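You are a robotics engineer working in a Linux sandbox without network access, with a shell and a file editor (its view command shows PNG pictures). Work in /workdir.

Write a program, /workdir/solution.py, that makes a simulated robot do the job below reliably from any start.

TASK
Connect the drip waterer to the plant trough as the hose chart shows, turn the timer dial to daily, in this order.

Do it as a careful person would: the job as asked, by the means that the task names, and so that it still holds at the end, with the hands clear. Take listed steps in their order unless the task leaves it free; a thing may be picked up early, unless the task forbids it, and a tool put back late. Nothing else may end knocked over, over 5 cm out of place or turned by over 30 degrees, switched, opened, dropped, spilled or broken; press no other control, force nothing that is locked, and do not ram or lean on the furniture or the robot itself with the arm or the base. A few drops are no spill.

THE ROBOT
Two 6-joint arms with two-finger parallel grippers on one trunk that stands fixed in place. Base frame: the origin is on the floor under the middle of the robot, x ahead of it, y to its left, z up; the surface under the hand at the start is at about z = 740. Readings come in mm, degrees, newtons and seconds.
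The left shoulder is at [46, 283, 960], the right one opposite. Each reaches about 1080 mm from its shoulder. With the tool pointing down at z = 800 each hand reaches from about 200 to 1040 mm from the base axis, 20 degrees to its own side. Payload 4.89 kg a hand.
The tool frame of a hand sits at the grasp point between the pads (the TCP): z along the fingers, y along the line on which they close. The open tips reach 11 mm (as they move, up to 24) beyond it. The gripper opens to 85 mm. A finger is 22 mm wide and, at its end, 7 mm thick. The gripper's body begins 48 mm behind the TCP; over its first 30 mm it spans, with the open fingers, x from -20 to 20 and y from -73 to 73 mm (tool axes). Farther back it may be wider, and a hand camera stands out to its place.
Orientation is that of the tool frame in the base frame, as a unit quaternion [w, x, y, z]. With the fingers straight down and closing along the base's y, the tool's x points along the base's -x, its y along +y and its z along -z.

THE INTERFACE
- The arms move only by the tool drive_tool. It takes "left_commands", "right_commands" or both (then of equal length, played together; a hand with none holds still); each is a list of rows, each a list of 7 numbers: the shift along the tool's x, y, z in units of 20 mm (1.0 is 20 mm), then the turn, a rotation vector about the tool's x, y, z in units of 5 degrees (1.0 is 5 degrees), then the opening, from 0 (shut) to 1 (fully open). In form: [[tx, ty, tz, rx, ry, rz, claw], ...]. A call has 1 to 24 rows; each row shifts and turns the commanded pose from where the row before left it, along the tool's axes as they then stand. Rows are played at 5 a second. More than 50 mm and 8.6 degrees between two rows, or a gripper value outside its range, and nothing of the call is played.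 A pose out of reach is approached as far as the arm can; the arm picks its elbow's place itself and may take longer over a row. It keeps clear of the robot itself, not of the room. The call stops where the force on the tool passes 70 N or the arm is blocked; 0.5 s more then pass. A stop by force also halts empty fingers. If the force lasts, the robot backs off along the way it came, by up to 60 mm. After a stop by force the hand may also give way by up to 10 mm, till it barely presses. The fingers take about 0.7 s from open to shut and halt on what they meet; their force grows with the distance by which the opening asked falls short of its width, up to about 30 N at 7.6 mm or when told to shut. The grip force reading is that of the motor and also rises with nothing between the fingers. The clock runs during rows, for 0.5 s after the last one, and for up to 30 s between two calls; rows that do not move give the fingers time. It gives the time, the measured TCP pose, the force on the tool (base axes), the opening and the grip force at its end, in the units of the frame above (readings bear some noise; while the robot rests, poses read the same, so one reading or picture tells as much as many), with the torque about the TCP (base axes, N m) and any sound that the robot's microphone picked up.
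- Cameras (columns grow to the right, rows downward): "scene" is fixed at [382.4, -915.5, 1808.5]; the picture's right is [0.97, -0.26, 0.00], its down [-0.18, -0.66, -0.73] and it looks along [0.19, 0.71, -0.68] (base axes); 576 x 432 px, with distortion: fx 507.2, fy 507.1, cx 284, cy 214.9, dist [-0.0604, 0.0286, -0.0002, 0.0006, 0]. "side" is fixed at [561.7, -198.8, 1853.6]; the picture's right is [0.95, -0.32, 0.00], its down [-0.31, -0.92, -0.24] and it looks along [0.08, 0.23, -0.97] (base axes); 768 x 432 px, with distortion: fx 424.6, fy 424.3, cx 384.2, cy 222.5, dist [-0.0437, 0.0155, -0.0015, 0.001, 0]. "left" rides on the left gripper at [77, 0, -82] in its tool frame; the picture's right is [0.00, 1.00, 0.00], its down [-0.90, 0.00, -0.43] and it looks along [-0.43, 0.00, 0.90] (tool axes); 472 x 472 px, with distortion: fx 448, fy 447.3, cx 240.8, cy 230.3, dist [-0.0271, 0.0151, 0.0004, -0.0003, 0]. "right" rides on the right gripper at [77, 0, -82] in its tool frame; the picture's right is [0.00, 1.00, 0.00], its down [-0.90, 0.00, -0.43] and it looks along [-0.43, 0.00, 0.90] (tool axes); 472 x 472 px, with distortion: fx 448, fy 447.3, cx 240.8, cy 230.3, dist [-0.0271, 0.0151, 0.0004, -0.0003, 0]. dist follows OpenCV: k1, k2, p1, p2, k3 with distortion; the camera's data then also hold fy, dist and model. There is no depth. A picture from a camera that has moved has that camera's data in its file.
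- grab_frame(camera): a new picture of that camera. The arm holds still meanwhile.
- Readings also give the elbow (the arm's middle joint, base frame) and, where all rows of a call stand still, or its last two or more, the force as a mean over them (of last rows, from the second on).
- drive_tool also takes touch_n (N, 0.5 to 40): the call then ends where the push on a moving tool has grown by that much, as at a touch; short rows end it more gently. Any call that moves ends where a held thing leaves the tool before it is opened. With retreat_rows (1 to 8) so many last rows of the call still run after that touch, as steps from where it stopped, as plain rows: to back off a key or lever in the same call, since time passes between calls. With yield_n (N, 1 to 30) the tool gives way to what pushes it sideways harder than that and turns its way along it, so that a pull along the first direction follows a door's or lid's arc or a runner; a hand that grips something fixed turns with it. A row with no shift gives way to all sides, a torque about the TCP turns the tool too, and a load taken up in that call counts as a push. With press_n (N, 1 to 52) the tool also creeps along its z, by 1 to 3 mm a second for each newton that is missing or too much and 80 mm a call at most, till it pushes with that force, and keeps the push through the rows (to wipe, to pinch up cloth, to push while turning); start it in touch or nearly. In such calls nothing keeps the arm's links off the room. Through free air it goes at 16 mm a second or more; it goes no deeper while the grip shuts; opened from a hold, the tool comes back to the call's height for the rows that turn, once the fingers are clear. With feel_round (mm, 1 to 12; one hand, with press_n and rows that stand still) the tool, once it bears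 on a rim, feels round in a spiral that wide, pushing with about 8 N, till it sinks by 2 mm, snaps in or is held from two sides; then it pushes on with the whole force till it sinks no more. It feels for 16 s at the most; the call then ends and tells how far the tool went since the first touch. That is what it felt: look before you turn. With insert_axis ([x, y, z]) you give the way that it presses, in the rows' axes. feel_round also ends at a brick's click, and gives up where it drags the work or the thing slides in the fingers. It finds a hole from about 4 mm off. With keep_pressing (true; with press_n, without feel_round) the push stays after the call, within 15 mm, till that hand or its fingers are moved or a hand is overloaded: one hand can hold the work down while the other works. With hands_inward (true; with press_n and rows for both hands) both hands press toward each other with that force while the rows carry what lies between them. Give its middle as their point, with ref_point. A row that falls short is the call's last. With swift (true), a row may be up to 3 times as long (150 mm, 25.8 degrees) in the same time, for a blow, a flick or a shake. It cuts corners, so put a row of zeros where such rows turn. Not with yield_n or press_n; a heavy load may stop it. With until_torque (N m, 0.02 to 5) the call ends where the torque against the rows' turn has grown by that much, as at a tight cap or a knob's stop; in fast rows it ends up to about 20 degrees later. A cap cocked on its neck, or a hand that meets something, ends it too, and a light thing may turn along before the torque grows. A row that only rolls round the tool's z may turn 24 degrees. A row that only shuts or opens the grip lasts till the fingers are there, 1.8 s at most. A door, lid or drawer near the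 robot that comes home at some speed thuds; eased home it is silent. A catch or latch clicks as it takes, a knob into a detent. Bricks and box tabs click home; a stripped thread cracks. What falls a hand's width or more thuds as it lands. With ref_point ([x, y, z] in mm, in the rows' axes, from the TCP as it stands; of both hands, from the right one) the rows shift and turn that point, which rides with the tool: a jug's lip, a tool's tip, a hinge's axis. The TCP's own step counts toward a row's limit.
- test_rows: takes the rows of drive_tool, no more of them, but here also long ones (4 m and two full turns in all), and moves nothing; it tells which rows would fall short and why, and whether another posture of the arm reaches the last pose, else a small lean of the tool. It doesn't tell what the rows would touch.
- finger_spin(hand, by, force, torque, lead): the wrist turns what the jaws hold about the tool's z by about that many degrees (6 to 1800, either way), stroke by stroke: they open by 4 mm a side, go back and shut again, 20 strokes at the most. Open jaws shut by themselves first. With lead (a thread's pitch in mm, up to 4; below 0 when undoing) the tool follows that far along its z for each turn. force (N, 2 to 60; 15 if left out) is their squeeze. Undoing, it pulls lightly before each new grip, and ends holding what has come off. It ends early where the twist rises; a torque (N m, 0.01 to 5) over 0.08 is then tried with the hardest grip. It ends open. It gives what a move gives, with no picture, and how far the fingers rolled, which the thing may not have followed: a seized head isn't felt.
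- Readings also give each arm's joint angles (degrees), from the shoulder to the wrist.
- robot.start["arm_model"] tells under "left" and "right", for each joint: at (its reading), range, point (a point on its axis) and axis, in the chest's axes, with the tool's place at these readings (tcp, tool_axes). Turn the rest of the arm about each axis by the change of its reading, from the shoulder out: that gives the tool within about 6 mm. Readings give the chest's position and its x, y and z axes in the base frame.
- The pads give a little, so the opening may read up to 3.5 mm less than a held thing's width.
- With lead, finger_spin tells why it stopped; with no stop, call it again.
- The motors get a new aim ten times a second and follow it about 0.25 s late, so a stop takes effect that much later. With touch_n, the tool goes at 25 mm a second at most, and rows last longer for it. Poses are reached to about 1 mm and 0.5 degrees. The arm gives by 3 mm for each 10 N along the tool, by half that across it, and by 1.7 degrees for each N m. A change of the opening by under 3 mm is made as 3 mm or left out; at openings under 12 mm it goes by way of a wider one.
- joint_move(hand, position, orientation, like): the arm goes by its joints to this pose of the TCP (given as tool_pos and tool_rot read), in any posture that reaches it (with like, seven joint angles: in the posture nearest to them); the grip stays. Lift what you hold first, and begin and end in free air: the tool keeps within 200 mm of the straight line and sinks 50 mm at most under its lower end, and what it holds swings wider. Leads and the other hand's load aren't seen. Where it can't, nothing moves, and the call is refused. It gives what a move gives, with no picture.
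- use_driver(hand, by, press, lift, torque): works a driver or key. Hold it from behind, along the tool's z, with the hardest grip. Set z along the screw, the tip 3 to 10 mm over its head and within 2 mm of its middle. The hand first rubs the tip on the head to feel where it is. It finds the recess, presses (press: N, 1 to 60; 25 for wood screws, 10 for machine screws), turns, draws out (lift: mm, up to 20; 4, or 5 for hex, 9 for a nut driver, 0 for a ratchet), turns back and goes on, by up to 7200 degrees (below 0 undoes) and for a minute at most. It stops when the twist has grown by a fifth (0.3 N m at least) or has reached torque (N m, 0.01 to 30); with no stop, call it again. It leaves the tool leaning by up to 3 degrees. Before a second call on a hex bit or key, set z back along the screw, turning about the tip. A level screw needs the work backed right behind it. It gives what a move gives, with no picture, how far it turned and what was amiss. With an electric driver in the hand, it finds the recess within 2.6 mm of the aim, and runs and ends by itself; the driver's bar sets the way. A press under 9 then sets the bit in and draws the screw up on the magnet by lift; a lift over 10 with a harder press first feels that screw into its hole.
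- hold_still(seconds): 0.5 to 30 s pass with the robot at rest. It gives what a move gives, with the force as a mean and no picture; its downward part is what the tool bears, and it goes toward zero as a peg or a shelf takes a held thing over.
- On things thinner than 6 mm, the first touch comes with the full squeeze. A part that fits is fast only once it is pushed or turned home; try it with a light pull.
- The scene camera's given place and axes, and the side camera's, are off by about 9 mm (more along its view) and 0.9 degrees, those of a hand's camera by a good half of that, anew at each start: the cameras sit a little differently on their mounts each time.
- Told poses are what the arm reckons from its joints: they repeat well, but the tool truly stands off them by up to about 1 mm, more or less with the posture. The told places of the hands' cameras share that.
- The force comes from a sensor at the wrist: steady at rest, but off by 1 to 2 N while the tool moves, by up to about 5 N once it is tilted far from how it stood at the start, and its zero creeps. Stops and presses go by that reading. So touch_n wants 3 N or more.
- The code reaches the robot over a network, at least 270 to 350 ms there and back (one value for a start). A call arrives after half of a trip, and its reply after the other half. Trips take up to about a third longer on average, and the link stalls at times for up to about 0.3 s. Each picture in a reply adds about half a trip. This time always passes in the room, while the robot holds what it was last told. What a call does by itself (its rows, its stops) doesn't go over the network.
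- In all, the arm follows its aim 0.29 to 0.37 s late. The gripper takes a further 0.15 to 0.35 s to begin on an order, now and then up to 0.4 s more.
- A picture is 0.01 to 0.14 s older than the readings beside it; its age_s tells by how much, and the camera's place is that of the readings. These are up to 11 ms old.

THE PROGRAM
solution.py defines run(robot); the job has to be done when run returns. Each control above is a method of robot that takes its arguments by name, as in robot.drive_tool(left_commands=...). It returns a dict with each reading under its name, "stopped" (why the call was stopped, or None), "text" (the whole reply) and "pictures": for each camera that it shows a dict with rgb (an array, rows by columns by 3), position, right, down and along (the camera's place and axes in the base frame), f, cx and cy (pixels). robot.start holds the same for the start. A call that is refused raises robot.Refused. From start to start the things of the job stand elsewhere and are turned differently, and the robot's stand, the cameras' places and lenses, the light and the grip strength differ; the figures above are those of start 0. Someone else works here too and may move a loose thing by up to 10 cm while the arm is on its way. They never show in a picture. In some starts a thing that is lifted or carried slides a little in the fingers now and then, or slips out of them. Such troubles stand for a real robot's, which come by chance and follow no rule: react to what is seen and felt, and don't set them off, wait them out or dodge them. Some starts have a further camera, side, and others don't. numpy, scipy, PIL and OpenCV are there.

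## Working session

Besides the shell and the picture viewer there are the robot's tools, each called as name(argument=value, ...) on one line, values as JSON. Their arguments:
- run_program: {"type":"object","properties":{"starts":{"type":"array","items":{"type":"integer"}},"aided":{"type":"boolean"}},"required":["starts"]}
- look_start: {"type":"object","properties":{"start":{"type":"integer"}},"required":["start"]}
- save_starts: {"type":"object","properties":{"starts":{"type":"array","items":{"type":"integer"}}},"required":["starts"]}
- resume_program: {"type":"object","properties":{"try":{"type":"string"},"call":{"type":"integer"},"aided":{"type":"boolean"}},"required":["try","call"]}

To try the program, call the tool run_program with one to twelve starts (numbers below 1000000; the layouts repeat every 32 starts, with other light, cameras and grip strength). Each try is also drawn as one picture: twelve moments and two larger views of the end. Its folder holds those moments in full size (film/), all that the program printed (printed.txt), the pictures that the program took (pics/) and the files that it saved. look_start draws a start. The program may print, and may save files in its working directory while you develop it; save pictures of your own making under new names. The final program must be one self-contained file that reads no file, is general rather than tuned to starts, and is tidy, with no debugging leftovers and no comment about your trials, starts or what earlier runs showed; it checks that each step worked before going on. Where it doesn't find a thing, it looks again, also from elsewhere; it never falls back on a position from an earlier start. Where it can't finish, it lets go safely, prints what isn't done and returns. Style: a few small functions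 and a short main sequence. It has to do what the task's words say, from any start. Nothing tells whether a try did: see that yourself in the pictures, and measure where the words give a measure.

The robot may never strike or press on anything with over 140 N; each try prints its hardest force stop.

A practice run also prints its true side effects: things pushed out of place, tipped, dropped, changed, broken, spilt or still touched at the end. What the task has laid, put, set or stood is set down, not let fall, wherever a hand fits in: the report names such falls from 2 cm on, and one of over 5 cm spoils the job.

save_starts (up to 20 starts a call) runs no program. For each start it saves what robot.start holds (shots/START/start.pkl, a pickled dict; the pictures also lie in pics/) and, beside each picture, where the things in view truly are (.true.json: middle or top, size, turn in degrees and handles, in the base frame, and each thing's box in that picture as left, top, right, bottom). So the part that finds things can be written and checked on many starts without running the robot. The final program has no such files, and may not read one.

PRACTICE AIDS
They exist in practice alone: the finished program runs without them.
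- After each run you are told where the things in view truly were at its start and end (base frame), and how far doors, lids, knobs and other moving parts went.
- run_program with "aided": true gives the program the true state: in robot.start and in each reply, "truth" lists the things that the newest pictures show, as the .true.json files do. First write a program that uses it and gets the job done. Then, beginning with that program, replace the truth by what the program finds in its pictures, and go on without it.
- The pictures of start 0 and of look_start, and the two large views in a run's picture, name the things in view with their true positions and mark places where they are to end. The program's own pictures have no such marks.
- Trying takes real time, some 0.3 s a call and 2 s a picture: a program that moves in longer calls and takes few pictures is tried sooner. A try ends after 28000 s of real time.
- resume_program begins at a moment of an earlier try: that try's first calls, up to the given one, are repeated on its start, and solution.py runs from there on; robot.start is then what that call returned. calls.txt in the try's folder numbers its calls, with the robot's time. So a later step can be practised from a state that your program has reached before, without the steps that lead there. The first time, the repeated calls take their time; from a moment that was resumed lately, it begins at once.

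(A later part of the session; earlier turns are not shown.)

run_program(starts=[50,51,53,56,59,62,96,73,40,61])

```text
start 50: the program ran to its end; ended at 598 s after 253 calls; force stops 0; side effects: none; picture: runs/023_start50/film.png
truly, at the start (base frame, mm): yellow hose middle [614.0, -66.0, 746.0]; yellow connector middle [382.0, 105.0, 748.0], turned 138.0 degrees; yellow connector middle [852.0, -231.0, 747.0], turned 154.0 degrees; red hose middle [609.0, -8.0, 744.0]; red connector middle [417.0, 207.0, 747.0], turned 32.0 degrees; red connector middle [799.0, -225.0, 747.0], turned 32.0 degrees; blue hose middle [623.0, 105.0, 744.0]; blue connector middle [410.0, 300.0, 747.0], turned 41.0 degrees; blue connector middle [835.0, -90.0, 747.0], turned 37.0 degrees; timer dial middle [620.0, 287.0, 879.0], turned to 0.0 degrees (shut 0.0, open 180.0); drip waterer middle [646.0, 280.0, 805.0], turned -44.0 degrees
truly, at the end (base frame, mm): yellow hose middle [642.0, 48.0, 759.0]; yellow connector middle [555.0, 274.0, 778.0], turned 60.0 degrees; yellow connector middle [860.0, -54.0, 777.0], turned -169.0 degrees; red hose middle [568.0, 50.0, 757.0]; red connector middle [600.0, 232.0, 778.0], turned -168.0 degrees; red connector middle [717.0, 70.0, 778.0], turned 136.0 degrees; blue hose middle [617.0, 0.0, 759.0]; blue connector middle [645.0, 189.0, 778.0], turned -94.0 degrees; blue connector middle [789.0, 8.0, 778.0], turned 147.0 degrees; timer dial middle [620.0, 287.0, 879.0], turned to 90.0 degrees (shut 0.0, open 180.0); drip waterer middle [646.0, 280.0, 805.0], turned -44.0 degrees; hose chart middle [872.0, 328.0, 873.0], turned -50.0 degrees; plant trough middle [833.0, 59.0, 815.0], turned -41.0 degrees
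truly, parts that move: timer dial turns from 0 (shut) to 180 (open) degrees: 0 at the start, 0 to 90 on the way, 90 at the end; kit box lid flap turns from 90 (shut) to 0 (open) degrees: 0 at the start, 0 to 0 on the way, 0 at the end; kit box left lid wing turns from 90 (shut) to 0 (open) degrees: 0 at the start, 0 to 0 on the way, 0 at the end; kit box lid turns from 90 (shut) to 0 (open) degrees: 0 at the start, 0 to 0 on the way, 0 at the end
Done: the three hoses are connected and the timer is at daily.

start 51: the program ran to its end; ended at 475 s after 211 calls; force stops 0; side effects: none; picture: runs/023_start51/film.png
truly, at the start (base frame, mm): yellow hose middle [424.0, 97.0, 744.0]; yellow connector middle [438.0, 385.0, 747.0], turned -16.0 degrees; yellow connector middle [426.0, -191.0, 748.0], turned 92.0 degrees; red hose middle [430.0, -70.0, 745.0]; red connector middle [492.0, 212.0, 748.0], turned -14.0 degrees; red connector middle [382.0, -355.0, 747.0], turned -178.0 degrees; blue hose middle [584.0, 60.0, 744.0]; blue connector middle [604.0, 348.0, 747.0], turned -10.0 degrees; blue connector middle [565.0, -228.0, 747.0], turned -13.0 degrees; timer dial middle [665.0, 201.0, 879.0], turned to 0.0 degrees (shut 0.0, open 180.0); drip waterer middle [678.0, 177.0, 805.0], turned -91.0 degrees
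truly, at the end (base frame, mm): yellow hose middle [500.0, 27.0, 763.0]; yellow connector middle [613.0, 240.0, 778.0], turned -117.0 degrees; yellow connector middle [588.0, -190.0, 778.0], turned 58.0 degrees; red hose middle [464.0, 76.0, 756.0]; red connector middle [611.0, 178.0, 778.0], turned -154.0 degrees; red connector middle [592.0, -1.0, 778.0], turned 53.0 degrees; blue hose middle [458.0, 15.0, 758.0]; blue connector middle [610.0, 116.0, 778.0], turned 90.0 degrees; blue connector middle [590.0, -95.0, 778.0], turned 90.0 degrees; timer dial middle [665.0, 201.0, 879.0], turned to 89.9 degrees (shut 0.0, open 180.0); drip waterer middle [678.0, 177.0, 805.0], turned -91.0 degrees; hose chart middle [879.0, 29.0, 873.0], turned -86.0 degrees; plant trough middle [657.0, -97.0, 815.0], turned -91.0 degrees
truly, parts that move: timer dial turns from 0 (shut) to 180 (open) degrees: 0 at the start, 0 to 89.9 on the way, 89.9 at the end; kit box lid flap turns from 90 (shut) to 0 (open) degrees: 0 at the start, 0 to 0 on the way, 0 at the end; kit box left lid wing turns from 90 (shut) to 0 (open) degrees: 0 at the start, 0 to 0 on the way, 0 at the end; kit box lid turns from 90 (shut) to 0 (open) degrees: 0 at the start, 0 to 0 on the way, 0 at the end; kit box right lid wing turns from 90 (shut) to 0 (open) degrees: 0 at the start, 0 to 0 on the way, 0 at the end
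Done: the three hoses are connected and the timer is at daily.

start 53: the program ran to its end; ended at 1523 s after 604 calls; force stops 0; side effects: none; picture: runs/023_start53/film.png
truly, at the start (base frame, mm): yellow hose middle [619.0, -12.0, 744.0]; yellow connector middle [414.0, 191.0, 747.0], turned 39.0 degrees; yellow connector middle [823.0, -216.0, 747.0], turned 38.0 degrees; red hose middle [525.0, -47.0, 744.0]; red connector middle [326.0, 162.0, 747.0], turned 39.0 degrees; red connector middle [724.0, -256.0, 747.0], turned 37.0 degrees; blue hose middle [721.0, -59.0, 744.0]; blue connector middle [540.0, 165.0, 747.0], turned 33.0 degrees; blue connector middle [902.0, -284.0, 747.0], turned 29.0 degrees; timer dial middle [623.0, 226.0, 879.0], turned to 0.0 degrees (shut 0.0, open 180.0); drip waterer middle [650.0, 227.0, 805.0], turned -25.0 degrees
truly, at the end (base frame, mm): yellow hose middle [666.0, -30.0, 760.0]; yellow connector middle [566.0, 193.0, 778.0], turned -134.0 degrees; yellow connector middle [897.0, -84.0, 778.0], turned 93.0 degrees; red hose middle [608.0, -1.0, 759.0]; red connector middle [622.0, 167.0, 778.0], turned -103.0 degrees; red connector middle [771.0, 59.0, 778.0], turned -1.0 degrees; blue hose middle [680.0, -109.0, 749.0]; blue connector middle [678.0, 141.0, 778.0], turned -152.0 degrees; blue connector middle [869.0, -256.0, 747.0], turned 79.0 degrees; timer dial middle [623.0, 226.0, 879.0], turned to 0.0 degrees (shut 0.0, open 180.0); plant trough middle [884.0, 31.0, 815.0], turned -49.0 degrees; kit box lid flap middle [1105.0, -437.0, 741.0], turned to 0.0 degrees (shut 90.0, open 0.0)
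truly, parts that move: timer dial turns from 0 (shut) to 180 (open) degrees: 0 at the start, 0 to 0 on the way, 0 at the end; kit box lid flap turns from 90 (shut) to 0 (open) degrees: 0 at the start, 0 to 0 on the way, 0 at the end; kit box left lid wing turns from 90 (shut) to 0 (open) degrees: 0 at the start, 0 to 0 on the way, 0 at the end; kit box lid turns from 90 (shut) to 0 (open) degrees: 0 at the start, 0 to 0 on the way, 0 at the end; kit box right lid wing turns from 90 (shut) to 0 (open) degrees: 0 at the start, 0 to 0 on the way, 0 at the end; kit box right back ear turns from 90 (shut) to 0 (open) degrees: 0 at the start, 0 to 0 on the way, 0 at the end
Trying again: the FERN port is not where it was seen.
Trying again: the IVY port is not where it was seen.
Trying again: the IVY port is not where it was seen.
Trying again: the IVY port is not where it was seen.
Trying again: the IVY port is not where it was seen.
Trying again: the IVY port is not where it was seen.
Trying again: the IVY port is not where it was seen.
Trying again: the MOSS port is not where it was seen.
Trying again: the MOSS port is not where it was seen.
Trying again: the MOSS port is not where it was seen.
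Trying again: the MOSS port is not where it was seen.
Trying again: the MOSS port is not where it was seen.
Trying again: the MOSS port is not where it was seen.
Trying again: the MOSS port is not where it was seen.
Not done: the hoses are not connected and the timer is not set, as the work on the trough did not come off.

start 56: the program ran to its end; ended at 492 s after 232 calls; force stops 0; side effects: none; picture: runs/023_start56/film.png
truly, at the start (base frame, mm): yellow hose middle [642.0, 15.0, 744.0]; yellow connector middle [475.0, 251.0, 747.0], turned 25.0 degrees; yellow connector middle [808.0, -221.0, 747.0], turned 28.0 degrees; red hose middle [611.0, -143.0, 744.0]; red connector middle [407.0, 60.0, 747.0], turned 41.0 degrees; red connector middle [817.0, -346.0, 747.0], turned 38.0 degrees; blue hose middle [751.0, -22.0, 744.0]; blue connector middle [516.0, 145.0, 748.0], turned 163.0 degrees; blue connector middle [977.0, -201.0, 747.0], turned 39.0 degrees; timer dial middle [617.0, 222.0, 879.0], turned to 0.0 degrees (shut 0.0, open 180.0); drip waterer middle [643.0, 213.0, 805.0], turned -46.0 degrees
truly, at the end (base frame, mm): yellow hose middle [658.0, -5.0, 759.0]; yellow connector middle [553.0, 211.0, 778.0], turned -132.0 degrees; yellow connector middle [895.0, -79.0, 778.0], turned 110.0 degrees; red hose middle [584.0, 14.0, 758.0]; red connector middle [595.0, 167.0, 778.0], turned -168.0 degrees; red connector middle [772.0, 65.0, 778.0], turned 117.0 degrees; blue hose middle [691.0, -54.0, 758.0]; blue connector middle [638.0, 122.0, 778.0], turned -173.0 degrees; blue connector middle [834.0, -7.0, 778.0], turned 153.0 degrees; timer dial middle [618.0, 222.0, 879.0], turned to 89.7 degrees (shut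 0.0, open 180.0); drip waterer middle [644.0, 213.0, 805.0], turned -46.0 degrees; hose chart middle [965.0, 233.0, 873.0], turned -45.0 degrees; plant trough middle [884.0, 36.0, 815.0], turned -49.0 degrees
truly, parts that move: timer dial turns from 0 (shut) to 180 (open) degrees: 0 at the start, 0 to 89.7 on the way, 89.7 at the end; kit box lid flap turns from 90 (shut) to 0 (open) degrees: 0 at the start, 0 to 0 on the way, 0 at the end; kit box left lid wing turns from 90 (shut) to 0 (open) degrees: 0 at the start, 0 to 0 on the way, 0 at the end; kit box right lid wing turns from 90 (shut) to 0 (open) degrees: 0 at the start, 0 to 0 on the way, 0 at the end; kit box lid turns from 90 (shut) to 0 (open) degrees: 0 at the start, 0 to 0 on the way, 0 at the end
Done: the three hoses are connected and the timer is at daily.

start 59: the program ran to its end; ended at 473 s after 215 calls; force stops 0; side effects: none; picture: runs/023_start59/film.png
truly, at the start (base frame, mm): yellow hose middle [667.0, -139.0, 745.0]; yellow connector middle [468.0, 67.0, 747.0], turned -139.0 degrees; yellow connector middle [882.0, -330.0, 747.0], turned 18.0 degrees; red hose middle [593.0, -100.0, 746.0]; red connector middle [367.0, 79.0, 748.0], turned -130.0 degrees; red connector middle [832.0, -262.0, 748.0], turned 111.0 degrees; blue hose middle [665.0, -72.0, 744.0]; blue connector middle [454.0, 124.0, 747.0], turned 37.0 degrees; blue connector middle [878.0, -268.0, 747.0], turned 35.0 degrees; timer dial middle [603.0, 210.0, 879.0], turned to 0.0 degrees (shut 0.0, open 180.0)
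truly, at the end (base frame, mm): yellow hose middle [631.0, -30.0, 757.0]; yellow connector middle [544.0, 182.0, 778.0], turned -141.0 degrees; yellow connector middle [853.0, -133.0, 778.0], turned 125.0 degrees; red hose middle [594.0, -8.0, 760.0]; red connector middle [598.0, 152.0, 778.0], turned 150.0 degrees; red connector middle [727.0, 6.0, 778.0], turned -53.0 degrees; blue hose middle [626.0, -49.0, 757.0]; blue connector middle [652.0, 122.0, 778.0], turned -87.0 degrees; blue connector middle [791.0, -65.0, 778.0], turned -67.0 degrees; timer dial middle [603.0, 210.0, 879.0], turned to 90.1 degrees (shut 0.0, open 180.0); drip waterer middle [631.0, 210.0, 805.0], turned -29.0 degrees; hose chart middle [916.0, 209.0, 873.0], turned -45.0 degrees; plant trough middle [840.0, -19.0, 815.0], turned -48.0 degrees
truly, parts that move: timer dial turns from 0 (shut) to 180 (open) degrees: 0 at the start, 0 to 90.1 on the way, 90.1 at the end; kit box lid flap turns from 90 (shut) to 0 (open) degrees: 0 at the start, 0 to 0 on the way, 0 at the end; kit box left lid wing turns from 90 (shut) to 0 (open) degrees: 0 at the start, 0 to 0 on the way, 0 at the end; kit box lid turns from 90 (shut) to 0 (open) degrees: 0 at the start, 0 to 0 on the way, 0 at the end; kit box right lid wing turns from 90 (shut) to 0 (open) degrees: 0 at the start, 0 to 0 on the way, 0 at the end; kit box back wall turns from 90 (shut) to 0 (open) degrees: -0 at the start, -0 to -0 on the way, -0 at the end
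Done: the three hoses are connected and the timer is at daily.

start 62: the program ran to its end; ended at 462 s after 201 calls; force stops 0; side effects: none; picture: runs/023_start62/film.png
truly, at the start (base frame, mm): yellow hose middle [532.0, -9.0, 744.0]; yellow connector middle [330.0, 197.0, 747.0], turned 36.0 degrees; yellow connector middle [735.0, -215.0, 747.0], turned 35.0 degrees; red hose middle [680.0, -109.0, 744.0]; red connector middle [464.0, 82.0, 747.0], turned 42.0 degrees; red connector middle [896.0, -302.0, 747.0], turned 40.0 degrees; blue hose middle [696.0, 19.0, 744.0]; blue connector middle [509.0, 239.0, 747.0], turned 34.0 degrees; blue connector middle [884.0, -200.0, 747.0], turned 31.0 degrees; timer dial middle [648.0, 243.0, 879.0], turned to 0.0 degrees (shut 0.0, open 180.0); drip waterer middle [675.0, 240.0, 805.0], turned -34.0 degrees
truly, at the end (base frame, mm): yellow hose middle [683.0, -3.0, 760.0]; yellow connector middle [587.0, 220.0, 778.0], turned -129.0 degrees; yellow connector middle [910.0, -68.0, 778.0], turned 131.0 degrees; red hose middle [609.0, 21.0, 759.0]; red connector middle [638.0, 186.0, 778.0], turned -82.0 degrees; red connector middle [777.0, 67.0, 778.0], turned -56.0 degrees; blue hose middle [690.0, -44.0, 756.0]; blue connector middle [689.0, 151.0, 778.0], turned 171.0 degrees; blue connector middle [844.0, -1.0, 778.0], turned -76.0 degrees; timer dial middle [648.0, 243.0, 879.0], turned to 90.7 degrees (shut 0.0, open 180.0); drip waterer middle [675.0, 240.0, 805.0], turned -34.0 degrees; hose chart middle [921.0, 301.0, 873.0], turned -43.0 degrees; plant trough middle [891.0, 46.0, 815.0], turned -45.0 degrees
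truly, parts that move: timer dial turns from 0 (shut) to 180 (open) degrees: 0 at the start, 0 to 90.7 on the way, 90.7 at the end; kit box lid flap turns from 90 (shut) to 0 (open) degrees: 0 at the start, 0 to 0 on the way, 0 at the end; kit box left lid wing turns from 90 (shut) to 0 (open) degrees: 0 at the start, 0 to 0 on the way, 0 at the end; kit box lid turns from 90 (shut) to 0 (open) degrees: 0 at the start, 0 to 0 on the way, 0 at the end; kit box right lid wing turns from 90 (shut) to 0 (open) degrees: 0 at the start, 0 to 0 on the way, 0 at the end
Done: the three hoses are connected and the timer is at daily.

start 96: the program ran to its end; ended at 698 s after 299 calls; force stops 0; side effects: none; picture: runs/023_start96/film.png
truly, at the start (base frame, mm): yellow hose middle [582.0, 15.0, 744.0]; yellow connector middle [582.0, 304.0, 747.0], turned -6.0 degrees; yellow connector middle [581.0, -273.0, 747.0], turned -7.0 degrees; red hose middle [502.0, -22.0, 744.0]; red connector middle [513.0, 266.0, 747.0], turned -7.0 degrees; red connector middle [492.0, -310.0, 747.0], turned -9.0 degrees; blue hose middle [636.0, -65.0, 744.0]; blue connector middle [604.0, 221.0, 747.0], turned 0.0 degrees; blue connector middle [669.0, -352.0, 747.0], turned -3.0 degrees; timer dial middle [709.0, 201.0, 879.0], turned to 0.0 degrees (shut 0.0, open 180.0); plant trough middle [713.0, -109.0, 815.0], turned -85.0 degrees
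truly, at the end (base frame, mm): yellow hose middle [560.0, 11.0, 758.0]; yellow connector middle [655.0, 237.0, 778.0], turned -150.0 degrees; yellow connector middle [654.0, -208.0, 778.0], turned 74.0 degrees; red hose middle [518.0, 104.0, 759.0]; red connector middle [656.0, 176.0, 778.0], turned 165.0 degrees; red connector middle [639.0, -20.0, 778.0], turned 94.0 degrees; blue hose middle [539.0, 24.0, 762.0]; blue connector middle [658.0, 114.0, 778.0], turned 95.0 degrees; blue connector middle [646.0, -114.0, 778.0], turned 98.0 degrees; timer dial middle [709.0, 201.0, 879.0], turned to 90.5 degrees (shut 0.0, open 180.0); drip waterer middle [723.0, 177.0, 805.0], turned -89.0 degrees; plant trough middle [713.0, -109.0, 815.0], turned -85.0 degrees; hose chart middle [972.0, -34.0, 873.0], turned -84.0 degrees
truly, parts that move: timer dial turns from 0 (shut) to 180 (open) degrees: 0 at the start, 0 to 90.5 on the way, 90.5 at the end; kit box lid flap turns from 90 (shut) to 0 (open) degrees: 0 at the start, 0 to 0 on the way, 0 at the end; kit box left lid wing turns from 90 (shut) to 0 (open) degrees: 0 at the start, 0 to 0 on the way, 0 at the end; kit box lid turns from 90 (shut) to 0 (open) degrees: 0 at the start, 0 to 0 on the way, 0 at the end; kit box right lid wing turns from 90 (shut) to 0 (open) degrees: 0 at the start, 0 to 0 on the way, 0 at the end
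Trying again: stopped in row 2 (left hand): the force on the tool changed by as much as was asked; the commanded pose now lies on the row's line, as far along as the tool got.
Trying again: stopped in row 2 (left hand): the force on the tool changed by as much as was asked; the commanded pose now lies on the row's line, as far along as the tool got.
Trying again: the blue hose can't be taken anywhere.
Done: the three hoses are connected and the timer is at daily.

start 73: the program ran to its end; ended at 639 s after 273 calls; force stops 0; side effects: none; picture: runs/023_start73/film.png
truly, at the start (base frame, mm): yellow hose middle [614.0, -22.0, 745.0]; yellow connector middle [414.0, 185.0, 747.0], turned 38.0 degrees; yellow connector middle [791.0, -247.0, 748.0], turned 121.0 degrees; red hose middle [764.0, -168.0, 744.0]; red connector middle [520.0, -15.0, 747.0], turned 52.0 degrees; red connector middle [1009.0, -321.0, 747.0], turned 48.0 degrees; blue hose middle [637.0, 22.0, 744.0]; blue connector middle [444.0, 237.0, 747.0], turned 33.0 degrees; blue connector middle [838.0, -185.0, 747.0], turned 29.0 degrees; timer dial middle [672.0, 182.0, 879.0], turned to 0.0 degrees (shut 0.0, open 180.0); drip waterer middle [699.0, 177.0, 805.0], turned -39.0 degrees
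truly, at the end (base frame, mm): yellow hose middle [680.0, -76.0, 757.0]; yellow connector middle [609.0, 164.0, 778.0], turned -126.0 degrees; yellow connector middle [889.0, -187.0, 778.0], turned 53.0 degrees; red hose middle [630.0, -71.0, 759.0]; red connector middle [657.0, 125.0, 778.0], turned -118.0 degrees; red connector middle [774.0, -36.0, 778.0], turned -11.0 degrees; blue hose middle [662.0, -93.0, 759.0]; blue connector middle [705.0, 87.0, 778.0], turned -64.0 degrees; blue connector middle [832.0, -111.0, 778.0], turned 130.0 degrees; timer dial middle [672.0, 182.0, 879.0], turned to 89.4 degrees (shut 0.0, open 180.0); drip waterer middle [699.0, 177.0, 805.0], turned -39.0 degrees; hose chart middle [952.0, 226.0, 873.0], turned -49.0 degrees; plant trough middle [885.0, -71.0, 815.0], turned -53.0 degrees
truly, parts that move: timer dial turns from 0 (shut) to 180 (open) degrees: 0 at the start, 0 to 89.4 on the way, 89.4 at the end; kit box lid flap turns from 90 (shut) to 0 (open) degrees: 0 at the start, 0 to 0 on the way, 0 at the end; kit box lid turns from 90 (shut) to 0 (open) degrees: 0 at the start, 0 to 0 on the way, 0 at the end; kit box left lid wing turns from 90 (shut) to 0 (open) degrees: 0 at the start, 0 to 0 on the way, 0 at the end; kit box right lid wing turns from 90 (shut) to 0 (open) degrees: 0 at the start, 0 to 0 on the way, 0 at the end
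Done: the three hoses are connected and the timer is at daily.

start 40: the program ran to its end; ended at 478 s after 212 calls; force stops 0; side effects: none; picture: runs/023_start40/film.png
truly, at the start (base frame, mm): yellow hose middle [476.0, -296.0, 744.0]; yellow connector middle [516.0, -12.0, 747.0], turned -13.0 degrees; yellow connector middle [440.0, -582.0, 747.0], turned -10.0 degrees; red hose middle [345.0, -351.0, 744.0]; red connector middle [336.0, -63.0, 747.0], turned -3.0 degrees; red connector middle [354.0, -639.0, 747.0], turned -5.0 degrees; blue hose middle [495.0, -448.0, 746.0]; blue connector middle [442.0, -164.0, 748.0], turned 104.0 degrees; blue connector middle [527.0, -734.0, 747.0], turned -126.0 degrees; timer dial middle [611.0, -192.0, 879.0], turned to 0.0 degrees (shut 0.0, open 180.0); drip waterer middle [634.0, -206.0, 805.0], turned -61.0 degrees
truly, at the end (base frame, mm): yellow hose middle [423.0, -407.0, 760.0]; yellow connector middle [546.0, -185.0, 778.0], turned 155.0 degrees; yellow connector middle [516.0, -600.0, 778.0], turned 72.0 degrees; red hose middle [400.0, -330.0, 759.0]; red connector middle [577.0, -239.0, 778.0], turned 162.0 degrees; red connector middle [501.0, -411.0, 778.0], turned 88.0 degrees; blue hose middle [421.0, -418.0, 757.0]; blue connector middle [607.0, -293.0, 778.0], turned 120.0 degrees; blue connector middle [509.0, -505.0, 778.0], turned 95.0 degrees; timer dial middle [612.0, -192.0, 879.0], turned to 90.1 degrees (shut 0.0, open 180.0); drip waterer middle [635.0, -206.0, 805.0], turned -61.0 degrees; hose chart middle [846.0, -400.0, 873.0], turned -90.0 degrees; plant trough middle [575.0, -500.0, 815.0], turned -86.0 degrees
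truly, parts that move: timer dial turns from 0 (shut) to 180 (open) degrees: 0 at the start, 0 to 90.1 on the way, 90.1 at the end; kit box lid flap turns from 90 (shut) to 0 (open) degrees: 0 at the start, 0 to 0 on the way, 0 at the end; kit box left lid wing turns from 90 (shut) to 0 (open) degrees: 0 at the start, 0 to 0 on the way, 0 at the end; kit box lid turns from 90 (shut) to 0 (open) degrees: 0 at the start, 0 to 0 on the way, 0 at the end; kit box right lid wing turns from 90 (shut) to 0 (open) degrees: 0 at the start, 0 to 0 on the way, 0 at the end; kit box right back ear turns from 90 (shut) to 0 (open) degrees: 0 at the start, 0 to 0 on the way, 0 at the end
Done: the three hoses are connected and the timer is at daily.

start 61: the program ran to its end; ended at 826 s after 331 calls; force stops 0; side effects: none; picture: runs/023_start61/film.png
truly, at the start (base frame, mm): yellow hose middle [284.0, -380.0, 745.0]; yellow connector middle [358.0, -102.0, 747.0], turned -17.0 degrees; yellow connector middle [248.0, -665.0, 747.0], turned -126.0 degrees; red hose middle [309.0, -344.0, 744.0]; red connector middle [276.0, -59.0, 747.0], turned -2.0 degrees; red connector middle [324.0, -631.0, 747.0], turned -10.0 degrees; blue hose middle [437.0, -394.0, 744.0]; blue connector middle [447.0, -105.0, 747.0], turned -8.0 degrees; blue connector middle [427.0, -682.0, 747.0], turned -11.0 degrees; timer dial middle [558.0, -133.0, 879.0], turned to 0.0 degrees (shut 0.0, open 180.0); kit box left lid wing middle [326.0, -1039.0, 741.0], turned to 0.0 degrees (shut 90.0, open 0.0)
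truly, at the end (base frame, mm): yellow hose middle [363.0, -343.0, 761.0]; yellow connector middle [492.0, -128.0, 778.0], turned -103.0 degrees; yellow connector middle [458.0, -539.0, 778.0], turned -179.0 degrees; red hose middle [356.0, -268.0, 759.0]; red connector middle [524.0, -181.0, 778.0], turned 133.0 degrees; red connector middle [470.0, -349.0, 778.0], turned -79.0 degrees; blue hose middle [373.0, -354.0, 756.0]; blue connector middle [556.0, -234.0, 778.0], turned 122.0 degrees; blue connector middle [464.0, -444.0, 778.0], turned 86.0 degrees; timer dial middle [558.0, -133.0, 879.0], turned to 89.5 degrees (shut 0.0, open 180.0); drip waterer middle [581.0, -147.0, 805.0], turned -59.0 degrees; hose chart middle [796.0, -350.0, 873.0], turned -90.0 degrees; plant trough middle [530.0, -448.0, 815.0], turned -94.0 degrees
truly, parts that move: timer dial turns from 0 (shut) to 180 (open) degrees: 0 at the start, 0 to 89.5 on the way, 89.5 at the end; kit box left lid wing turns from 90 (shut) to 0 (open) degrees: 0 at the start, 0 to 0 on the way, 0 at the end; kit box lid flap turns from 90 (shut) to 0 (open) degrees: 0 at the start, 0 to 0 on the way, 0 at the end; kit box lid turns from 90 (shut) to 0 (open) degrees: 0 at the start, 0 to 0 on the way, 0 at the end; kit box right lid wing turns from 90 (shut) to 0 (open) degrees: 0 at the start, 0 to 0 on the way, 0 at the end; kit box back wall turns from 90 (shut) to 0 (open) degrees: -0 at the start, -0 to -0 on the way, -0 at the end
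Trying again: the fingers came down on something.
Trying again: the fingers came down on something.
Trying again: the right hand fell short.
Trying again: the right hand fell short.
Done: the three hoses are connected and the timer is at daily.
```

```bash
cd /workdir && ls runs | tail -15 && cat main.py | sed -n 1,420p
```

```text
022_start47
022_start49
022_start54
022_start64
022_start65
023_start40
023_start50
023_start51
023_start53
023_start56
023_start59
023_start61
023_start62
023_start73
023_start96
"""Connects the drip waterer to the plant trough as the hose chart shows, then sets the timer to daily.

Lengths are in mm and angles in degrees. A hand's pose is [x, y, z, heading, tilt, roll]: the point between
its finger tips, the level direction it faces (its camera trails behind), how far the fingers point that
way and how far the hand leans to its right. Hands and things on the bench have the axes ahead, left and up.
"""
import itertools
from collections import Counter
from dataclasses import dataclass, field

import cv2
import numpy as np
from scipy.optimize import least_squares, minimize
from scipy.spatial import cKDTree
from scipy.spatial.transform import Rotation

CHART = {"yellow": ("LOW", "IVY"), "red": ("MID", "FERN"), "blue": ("HIGH", "MOSS")}
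PORTS = {"LOW": 62.0, "MID": 0.0, "HIGH": -62.0, "FERN": 95.0, "MOSS": 0.0, "IVY": -95.0}  # left of the middle
PAINTS = {"red": (-1, 9, 0.40), "yellow": (51, 12, 0.42), "blue": (222, 12, 0.38),
          "green": (139, 15, 0.22), "clay": (17, 7, 0.30)}  # hue, its tolerance, least saturation

BENCH = 740.0
PORT_HEIGHT = 38.0
DIAL = np.array([42.0, 24.0, 149.0])  # top of the dial's bar, from the foot of the waterer's face
RADIUS = 7.5  # of a connector's body
NOSE_TIP, BODY_FRONT = 25.5, 12.5  # ahead of a connector's middle
HOSE_RADIUS = 3.2
TIP = 24.0  # finger tips beyond the TCP
WIDE, NARROW = 85.0, 25.0  # openings for looking and for reaching down
FINGERS = 18.0  # room that the two fingers take beside the opening
CARRY = BENCH + 51.0  # tips pass over plugged connectors
SAFE = BENCH + 185.0  # tips pass over the waterer and the plants
EDGE = 275.0  # about so far before the devices the bench ends
UP = np.array([0.0, 0.0, 1.0])


class Trouble(Exception):
    """A step did not work out."""


MISHAPS = (Trouble, ValueError, IndexError, cv2.error)  # a fit can also fail on a poor picture


# ---------------------------------------------------------------- geometry

def axes_of(heading):
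    return Rotation.from_euler("z", heading, degrees=True).as_matrix()


def pose_at(point, heading, tilt=0.0, roll=0.0):
    return np.r_[point, heading, tilt, roll]


def hand_axes(pose):
    return Rotation.from_euler("ZX", pose[[3, 5]], degrees=True).as_matrix()


def tool_axes(poses):
    return Rotation.from_euler("ZXY", poses[..., [3, 5, 4]] * [1, 1, -1] + [0, 0, 180], degrees=True).as_matrix()


def wrist_of(pose):
    return pose[:3] - 266 * tool_axes(pose)[:, 2]


def bearing(vector):
    return np.degrees(np.arctan2(vector[1], vector[0]))


def wrap(angle, about=0.0, period=360.0):
    return (angle - about + period / 2) % period - period / 2 + about


def shifted(pose, ahead=0.0, left=0.0, up=0.0):
    return np.r_[pose[:3] + hand_axes(pose) @ [ahead, left, up], pose[3:]]


def displaced(pose, shift, turn=0.0):
    """The pose, moved over the bench and turned about the upright."""
    return pose + np.r_[shift[:2], 0, turn, 0, 0]


def at_height(pose, z):
    return np.r_[pose[:2], z, pose[3:]]


def steps_along(path, stride, swing):
    """The poses after the first of a path, cut into steps of at most this length and turn."""
    steps = []
    for a, b in zip(path, path[1:]):
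        count = int(np.ceil(max(np.linalg.norm((b - a)[:3]) / stride, np.linalg.norm((b - a)[3:]) / swing, 1)))
        steps += list(np.linspace(a, b, count + 1)[1:])
    return np.array(steps)


def corners(box):
    return np.array(list(itertools.product(*box)), float)


def box_distance(points, box):
    box = np.asarray(box, float)
    beyond = np.maximum(box[:, 0] - points, points - box[:, 1])
    return np.linalg.norm(np.maximum(beyond, 0), axis=-1) + np.minimum(beyond.max(-1), 0)


def prism(*sections):
    """Corners of an eight-sided bar along the first axis, from (place, half width) pairs."""
    angles = np.radians(np.arange(22.5, 360, 45))
    ring = np.c_[np.zeros(8), np.cos(angles), np.sin(angles)] / np.cos(angles[0])
    return np.vstack([ring * half + [place, 0, 0] for place, half in sections])


def connector_edges():
    """Rows of points on the edges of a connector that show from above and behind."""
    rings = prism((NOSE_TIP, 2.75), (BODY_FRONT, RADIUS), (-11.5, RADIUS), (-13.5, 5.6), (-23.5, 3.9)).reshape(-1, 8, 3)
    ends = [(ring[i], ring[i + 1]) for ring in rings for i in range(3)] + list(zip(rings[1, :4], rings[2, :4]))
    return np.array([np.linspace(a, b, 11)[2:-2] for a, b in ends])


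def gripper_shell():
    """Points on the half opened gripper and its camera, from the finger tips, in tool axes."""
    pad = 19.0
    profiles = [[(11, pad + 7, 0), (11, pad + 14, -7), (11, pad + 14, -36), (15, pad + 31, -44), (12, 69, -92),
                 (12, 69, -104), (27, 30, -126), (27, 30, -230)],
                [(11, pad, 0), (18, 20, -62), (20, 20, -104), (38, 0, -126), (38, 0, -230)]]
    shell = [np.linspace(a, b, 6) * [x, y, 1] for line in profiles for a, b in zip(line, line[1:])
             for x in (1, -1) for y in (1, -1)]
    return np.vstack(shell + [corners([(-56, -44), (-16, 16), (-150, -108)]),
                              corners([(66, 88, 100), (-17, 17), (-140, -110)])])


CONNECTOR = (prism((-14.5, 6.0), (-13.0, RADIUS), (BODY_FRONT, RADIUS)), prism((-24.5, 3.6), (-14.0, 4.4)))
EDGES, SHELL = connector_edges(), gripper_shell()


@dataclass
class Device:
    """The waterer or the trough. Its origin is the foot of the middle of the face with the ports."""
    name: str
    paint: str
    painted: list  # boxes whose outline shows the paint
    solids: list  # boxes to keep clear of
    ports: dict  # hose colour: port name
    place: np.ndarray = None  # x, y, heading
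    outward: float = 1.0  # 1 if it stands left of the other device, else -1
    clicked: set = field(default_factory=set)
    tries: Counter = field(default_factory=Counter)  # per hose colour
    misses: Counter = field(default_factory=Counter)  # failed tries in a row

    def world(self, points, place=None):
        x, y, heading = self.place if place is None else place
        return np.asarray(points, float) @ axes_of(heading).T + [x, y, BENCH]

    def local(self, points):
        return (points - self.world([0, 0, 0])) @ axes_of(self.place[2])

    def port(self, colour, out=0.0, place=None):
        return self.world([-out, PORTS[self.ports[colour]], PORT_HEIGHT], place)

    def distance(self, points):
        plugs = [[(-60, 0), PORTS[self.ports[colour]] + np.array([-8, 8]), (0, 46)] for colour in self.clicked]
        local = self.local(points)
        return np.min([box_distance(local, box) for box in self.solids + plugs], axis=0)


def make_devices():
    waterer = Device("waterer", "green", [[(2, 108), (-98, 98), (130, 131)]],
                     [[(0, 110), (-100, 100), (-50, 130)], [(21, 63), (3, 45), (0, 150)]],
                     {colour: names[0] for colour, names in CHART.items()})
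    trough = Device("trough", "clay", [[(3, 113), (-150, 150), (0, 85)], [(0, 116), (-153, 153), (85, 95)]],
                    [[(-3, 113), (-153, 153), (-50, 96)], [(12, 113), (-150, 150), (0, 140)],
                     [(28, 113), (-150, 150), (0, 151)]],
                    {colour: names[1] for colour, names in CHART.items()})
    return waterer, trough


def other_than(device, devices):
    return next(other for other in devices if other is not device)


def bench_heading(devices):
    """The way from the robot's side of the bench to the devices."""
    first, second = (device.place[:2] for device in devices)
    return wrap(bearing(first - second) + 90, bearing(first + second), 180.0)


def depth(points, devices):
    """How far the points lie before the line through the devices' faces."""
    return (devices[0].place[:2] - points[..., :2]) @ axes_of(bench_heading(devices))[:2, 0]


def clearance(poses, devices):
    """The least distance of the gripper from the devices over these poses."""
    poses = np.atleast_2d(poses)
    points = (tool_axes(poses) @ SHELL.T).transpose(0, 2, 1) + poses[:, None, :3]
    return min(device.distance(points).min() for device in devices)


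def finger_room(pose, obstacles, span=NARROW + FINGERS, gap=0.0):
    """The distance of the nearest obstacle point from the patch of bench that the fingers span, less a gap."""
    local = np.abs((obstacles - pose[:3]) @ axes_of(pose[3]))[:, :2]
    return box_distance(local, [(-12, 12), ((gap or -span) / 2, span / 2)]).min(initial=100.0)


# ---------------------------------------------------------------- seeing

class View:
    """A picture with its camera, corrected by the camera's error on its mount."""

    def __init__(self, picture, mount=np.zeros(6), opening=None):
        self.picture, self.opening = picture, opening
        told = np.array([picture["right"], picture["down"], picture["along"]], float)
        self.place = np.asarray(picture["position"], float) + mount[:3] @ told
        self.axes = Rotation.from_rotvec(mount[3:], degrees=True).as_matrix() @ told
        self.focal = np.array([picture["f"], picture.get("fy", picture["f"])], float)
        self.centre = np.array([picture["cx"], picture["cy"]], float)
        self.distortion = np.asarray(picture.get("dist", np.zeros(5)), float)
        self.hsv = None

    def project(self, points):
        seen = (np.asarray(points, float) - self.place) @ self.axes.T
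        x, y = np.moveaxis(np.clip(seen[..., :2] / np.maximum(seen[..., 2:], 1.0), -4, 4), -1, 0)
        k1, k2, p1, p2, k3 = self.distortion
        r2 = np.minimum(x * x + y * y, 1.5)
        scale = 1 + r2 * (k1 + r2 * (k2 + r2 * k3))
        return np.stack([x * scale + 2 * p1 * x * y + p2 * (r2 + 2 * x * x),
                         y * scale + 2 * p2 * x * y + p1 * (r2 + 2 * y * y)], -1) * self.focal + self.centre

    def cast(self, pixels, z):
        """Where the pixels' rays meet the level plane at this height."""
        flat = (np.asarray(pixels, float).reshape(-1, 1, 2) - self.centre) / self.focal
        if not len(flat):
            return np.zeros((0, 3))
        flat = cv2.undistortPoints(flat, np.eye(3), self.distortion).reshape(-1, 2)
        rays = np.c_[flat, np.ones(len(flat))] @ self.axes
        return self.place + rays * ((z - self.place[2]) / np.minimum(rays[:, 2:], -1e-3))

    def mask(self, paint, saturation=None):
        """Pixels of this paint, after balancing the light on the picture's grey parts."""
        if self.hsv is None:
            rgb = cv2.GaussianBlur(self.picture["rgb"].astype(np.float32), (0, 0), 0.6) + 1
            top = rgb.max(2)
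            grey = rgb[(np.ptp(rgb, axis=2) < 0.27 * top) & (top > 60) & (top < 250)]
            cast = 3 * np.median(grey / grey.sum(1, keepdims=True), axis=0) if len(grey) else np.ones(3)
            self.hsv = cv2.cvtColor((rgb / cast / 255).astype(np.float32), cv2.COLOR_RGB2HSV)
        hue, tolerance, least = PAINTS[paint]
        return ((np.abs(wrap(self.hsv[..., 0] - hue)) < tolerance) & (self.hsv[..., 1] > (saturation or least))
                & (self.hsv[..., 2] > 0.1)).astype(np.uint8)

    def shows(self, pixels, margin=3):
        """Which pixels lie within the picture and off the hand's own fingers."""
        column, row = np.moveaxis(np.asarray(pixels, float), -1, 0)
        rows, columns = self.picture["rgb"].shape[:2]
        inside = (np.minimum(column, row) >= margin) & (column < columns - margin) & (row < rows - margin)
        if self.opening is None:
            return inside
        gap = 3.3 * self.opening / 2 - 25 + np.maximum(row - 400, 0) * 0.5 * (self.opening > 60)
        return inside & ((row < (285 if self.opening > 60 else 255)) | (np.abs(column - self.centre[0]) < gap))

    def covered(self, points):
        """The mask of the convex outline of these points."""
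        mask = np.zeros(self.picture["rgb"].shape[:2], np.uint8)
        return cv2.fillConvexPoly(mask, cv2.convexHull(np.round(self.project(points)).astype(np.int32)), 1)

    def fill(self, paint, points):
        """The share of the outline of these points that shows the paint, if only palely."""
        covered = self.covered(points)
        return (self.mask(paint, 0.3) & covered).sum() / max(covered.sum(), 1)

    def sample(self, points):
        """The brightness at a grid of points."""
        pixels = self.project(points).astype(np.float32)
        return cv2.remap(self.picture["rgb"].astype(np.float32).mean(2), pixels, None, cv2.INTER_LINEAR)


def beyond_outline(pixels, vertices):
    """The pixels' signed distance from the convex outline of the vertices."""
    hull = vertices[cv2.convexHull(vertices.astype(np.float32), returnPoints=False).ravel()]
    edges = np.roll(hull, -1, axis=0) - hull
    normals = edges[:, ::-1] * [1, -1] / np.maximum(np.linalg.norm(edges, axis=1, keepdims=True), 1e-9)
    return (pixels @ normals.T - (hull * normals).sum(1)).max(1)


def fit_outline(view, edge, solids, start, spread):
    """Fits the outline of solids(values) to a mask's edge pixels, gently held to the start by the spread.

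    Where the view may be cut off, the pixels only have to lie within the outline.
    Returns the values and which of the pixels agree with them."""
    floor = np.where(view.shows(edge), -np.inf, 0)

    def misfit(values):
        return np.maximum(np.min([beyond_outline(edge, view.project(s)) for s in solids(values)], axis=0) + 0.5, floor)

    def residuals(change, scale):
        error = misfit(start + change * spread)
        return np.r_[np.sign(error) * scale * np.sqrt(np.log1p((error / scale) ** 2)) / 2, change]

    change = np.zeros(len(start))
    for scale in (8.0, 1.2):
        change = least_squares(residuals, change, args=(scale,), max_nfev=40, xtol=1e-4, ftol=1e-4).x
    return start + change * spread, np.abs(misfit(start + change * spread)) < 2.5


def blobs(mask, least):
    """The edge pixels of the mask's blobs of at least this area, the largest first."""
    contours = cv2.findContours(mask, cv2.RETR_EXTERNAL, cv2.CHAIN_APPROX_NONE)[0]
    contours = sorted((c for c in contours if cv2.contourArea(c) >= least), key=cv2.contourArea, reverse=True)
    return [contour[:, 0].astype(float) for contour in contours]


def paint_blobs(view, device):
    return blobs(cv2.morphologyEx(view.mask(device.paint), cv2.MORPH_OPEN, np.ones((2, 2), np.uint8)), 60)


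def footprint(view, edge, device):
    """The middle and the area of a blob, taken to lie at the height of the device's paint."""
    z = BENCH + np.mean([box[2] for box in device.painted])
    moments = cv2.moments(cv2.convexHull(view.cast(edge, z)[:, :2].astype(np.float32)))
    area = max(moments["m00"], 1e-6)
    return np.array([moments["m10"], moments["m01"]]) / area, area


def likely_spots(views, device):
    """Places within reach where the pictures show the device's paint, the best match in size first."""
    size = np.prod(np.ptp(device.painted[-1], axis=1)[:2]) * (1 + np.ptp(np.array(device.painted)[:, 2]) / 200)
    spots = [footprint(view, edge, device) for view in views for edge in paint_blobs(view, device)]
    spots = [(abs(np.log(area / size)), spot) for spot, area in spots if spot[0] > 300 and np.hypot(*spot) < 1200]
    return [spot for misfit, spot in sorted(spots, key=lambda item: item[0]) if misfit < 2]


def locate_device(view, device):
    """Updates the device's place from its outline; false where the picture does not bear it out."""
    edges = paint_blobs(view, device)
    if not edges:
        return False
    edge = edges[0][beyond_outline(edges[0], edges[0]) > -1.5]
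    if view.shows(edge).sum() < 150:
        return False
    shape = np.vstack([corners(box) for box in device.painted])
    middle = footprint(view, edges[0], device)[0]
    headings = device.place[2] + np.array([0, -35, 35])
    for start in [device.place] + [np.r_[middle - 55 * axes_of(h)[:2, 0], h] for h in headings]:
        place, agree = fit_outline(view, edge, lambda p: [device.world(shape + p[3] * UP, p[:3])], np.r_[start, 0],
                                   np.array([30.0, 30.0, 15.0, 1.0]))
        if agree[view.shows(edge)].mean() > 0.7:
            print('   locate', device.name, place.round(1), 'moved', (place[:3] - device.place).round(1), round(agree.mean(), 2), len(edge))  #D
            device.place = place[:3]
            return True
    print('   locate FAILED', device.name, round(agree.mean(), 2))  #D
    return False


def find_hole(view, device, colour, reach):
    """The pixel of a port's open hole within reach of its expected place, or None."""
    grain, half = 0.4, 14
    span = np.arange(-half - int(reach / grain), half + int(reach / grain) + 1) * grain
    face = np.stack(np.meshgrid(span, span), -1) @ axes_of(device.place[2])[:, 1:].T + device.port(colour)
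    patch = view.sample(face)
    radius = np.hypot(*np.mgrid[-half:half + 1, -half:half + 1]) * grain
    match = cv2.matchTemplate(patch, np.clip((radius - 3.0) / 1.5, 0, 1).astype(np.float32), cv2.TM_CCOEFF_NORMED)
    row, column = np.unravel_index(np.argmax(match), match.shape)
    found = patch[row:row + 2 * half + 1, column:column + 2 * half + 1]
    dark, light = found[radius < 2].mean(), np.median(found[(radius > 5) & (radius < 6.5)])
    print('   hole', device.ports[colour], round(float(match.max()), 2), round(float(dark / max(light, 1)), 2), span[[column + half, row + half]].round(1))  #D
    points = face[row:row + 2 * half + 1, column:column + 2 * half + 1]
    if match.max() < 0.7 or dark >= 0.65 * light or found.min() <= 0:
        return None
    weight = np.clip(0.75 * light + 0.25 * dark - found, 0, 0.5 * (light - dark)) * (radius < 5.2)
    return view.project((points * weight[..., None]).sum((0, 1)) / weight.sum())


def bench_mask(view, colour, devices):
    """Pixels of a hose's colour that lie on the bench before or beside the devices, not on the chart."""
    mask = view.mask(colour)
    for device in devices:
        mask &= 1 - view.covered(device.world(np.vstack([corners(box) for box in device.solids]).clip([-9, -999, 0])))
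    behind = depth(view.cast(np.c_[columns, rows], BENCH), devices) < -130
    mask[rows[behind], columns[behind]] = 0
    return mask


def hose_points(view, mask):
    rows, columns = np.nonzero(cv2.morphologyEx(mask, cv2.MORPH_OPEN, np.ones((2, 2), np.uint8)))
    return view.cast(np.c_[columns, rows], BENCH + HOSE_RADIUS)


def connector_solids(middle, heading, pitch=0.0):
    axes = Rotation.from_euler("ZY", [heading, -pitch], degrees=True).as_matrix()
    return [solid @ axes.T + middle for solid in CONNECTOR]


def connector_edge(view, mask, middle, heading, slack):
    """The mask's edge pixels round a connector's body."""
    edge = np.vstack([np.zeros((0, 2))] + blobs(mask, 20))
    body = view.project(connector_solids(middle, heading)[0])
    return edge[beyond_outline(edge, body) < slack * view.focal[0] / np.linalg.norm(middle - view.place)]


def find_connectors(view, mask):
    """Connectors that lie on the bench, as (x, y, heading of the nose): thick ends of the hose."""
    z = BENCH + RADIUS
    points = view.cast(np.c_[columns, rows], z)
    thickness = np.zeros(mask.shape, np.float32)
    thickness[rows, columns] = (points - view.place) @ view.axes[2] / view.focal[0]
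    thickness *= cv2.distanceTransform(mask, cv2.DIST_L2, cv2.DIST_MASK_PRECISE) - 0.5
    found = []
    for core in blobs((thickness > 5.2).astype(np.uint8), 0):
        core = view.cast(core, z)
        middle = core.mean(0)
        distance = np.linalg.norm(points - middle, axis=1)
        tail = points[(distance > 21) & (distance < 32)]
        if len(tail) < 10 or np.linalg.norm(core - middle, axis=1).max() > 17:
            continue
        start = np.r_[middle[:2], bearing(middle - tail.mean(0))]
        edge = connector_edge(view, mask, middle, start[2], 6.0)
        if len(edge) < 20:
            continue
        place, agree = fit_outline(view, edge, lambda p: connector_solids([*p[:2], z], p[2]), start,
```

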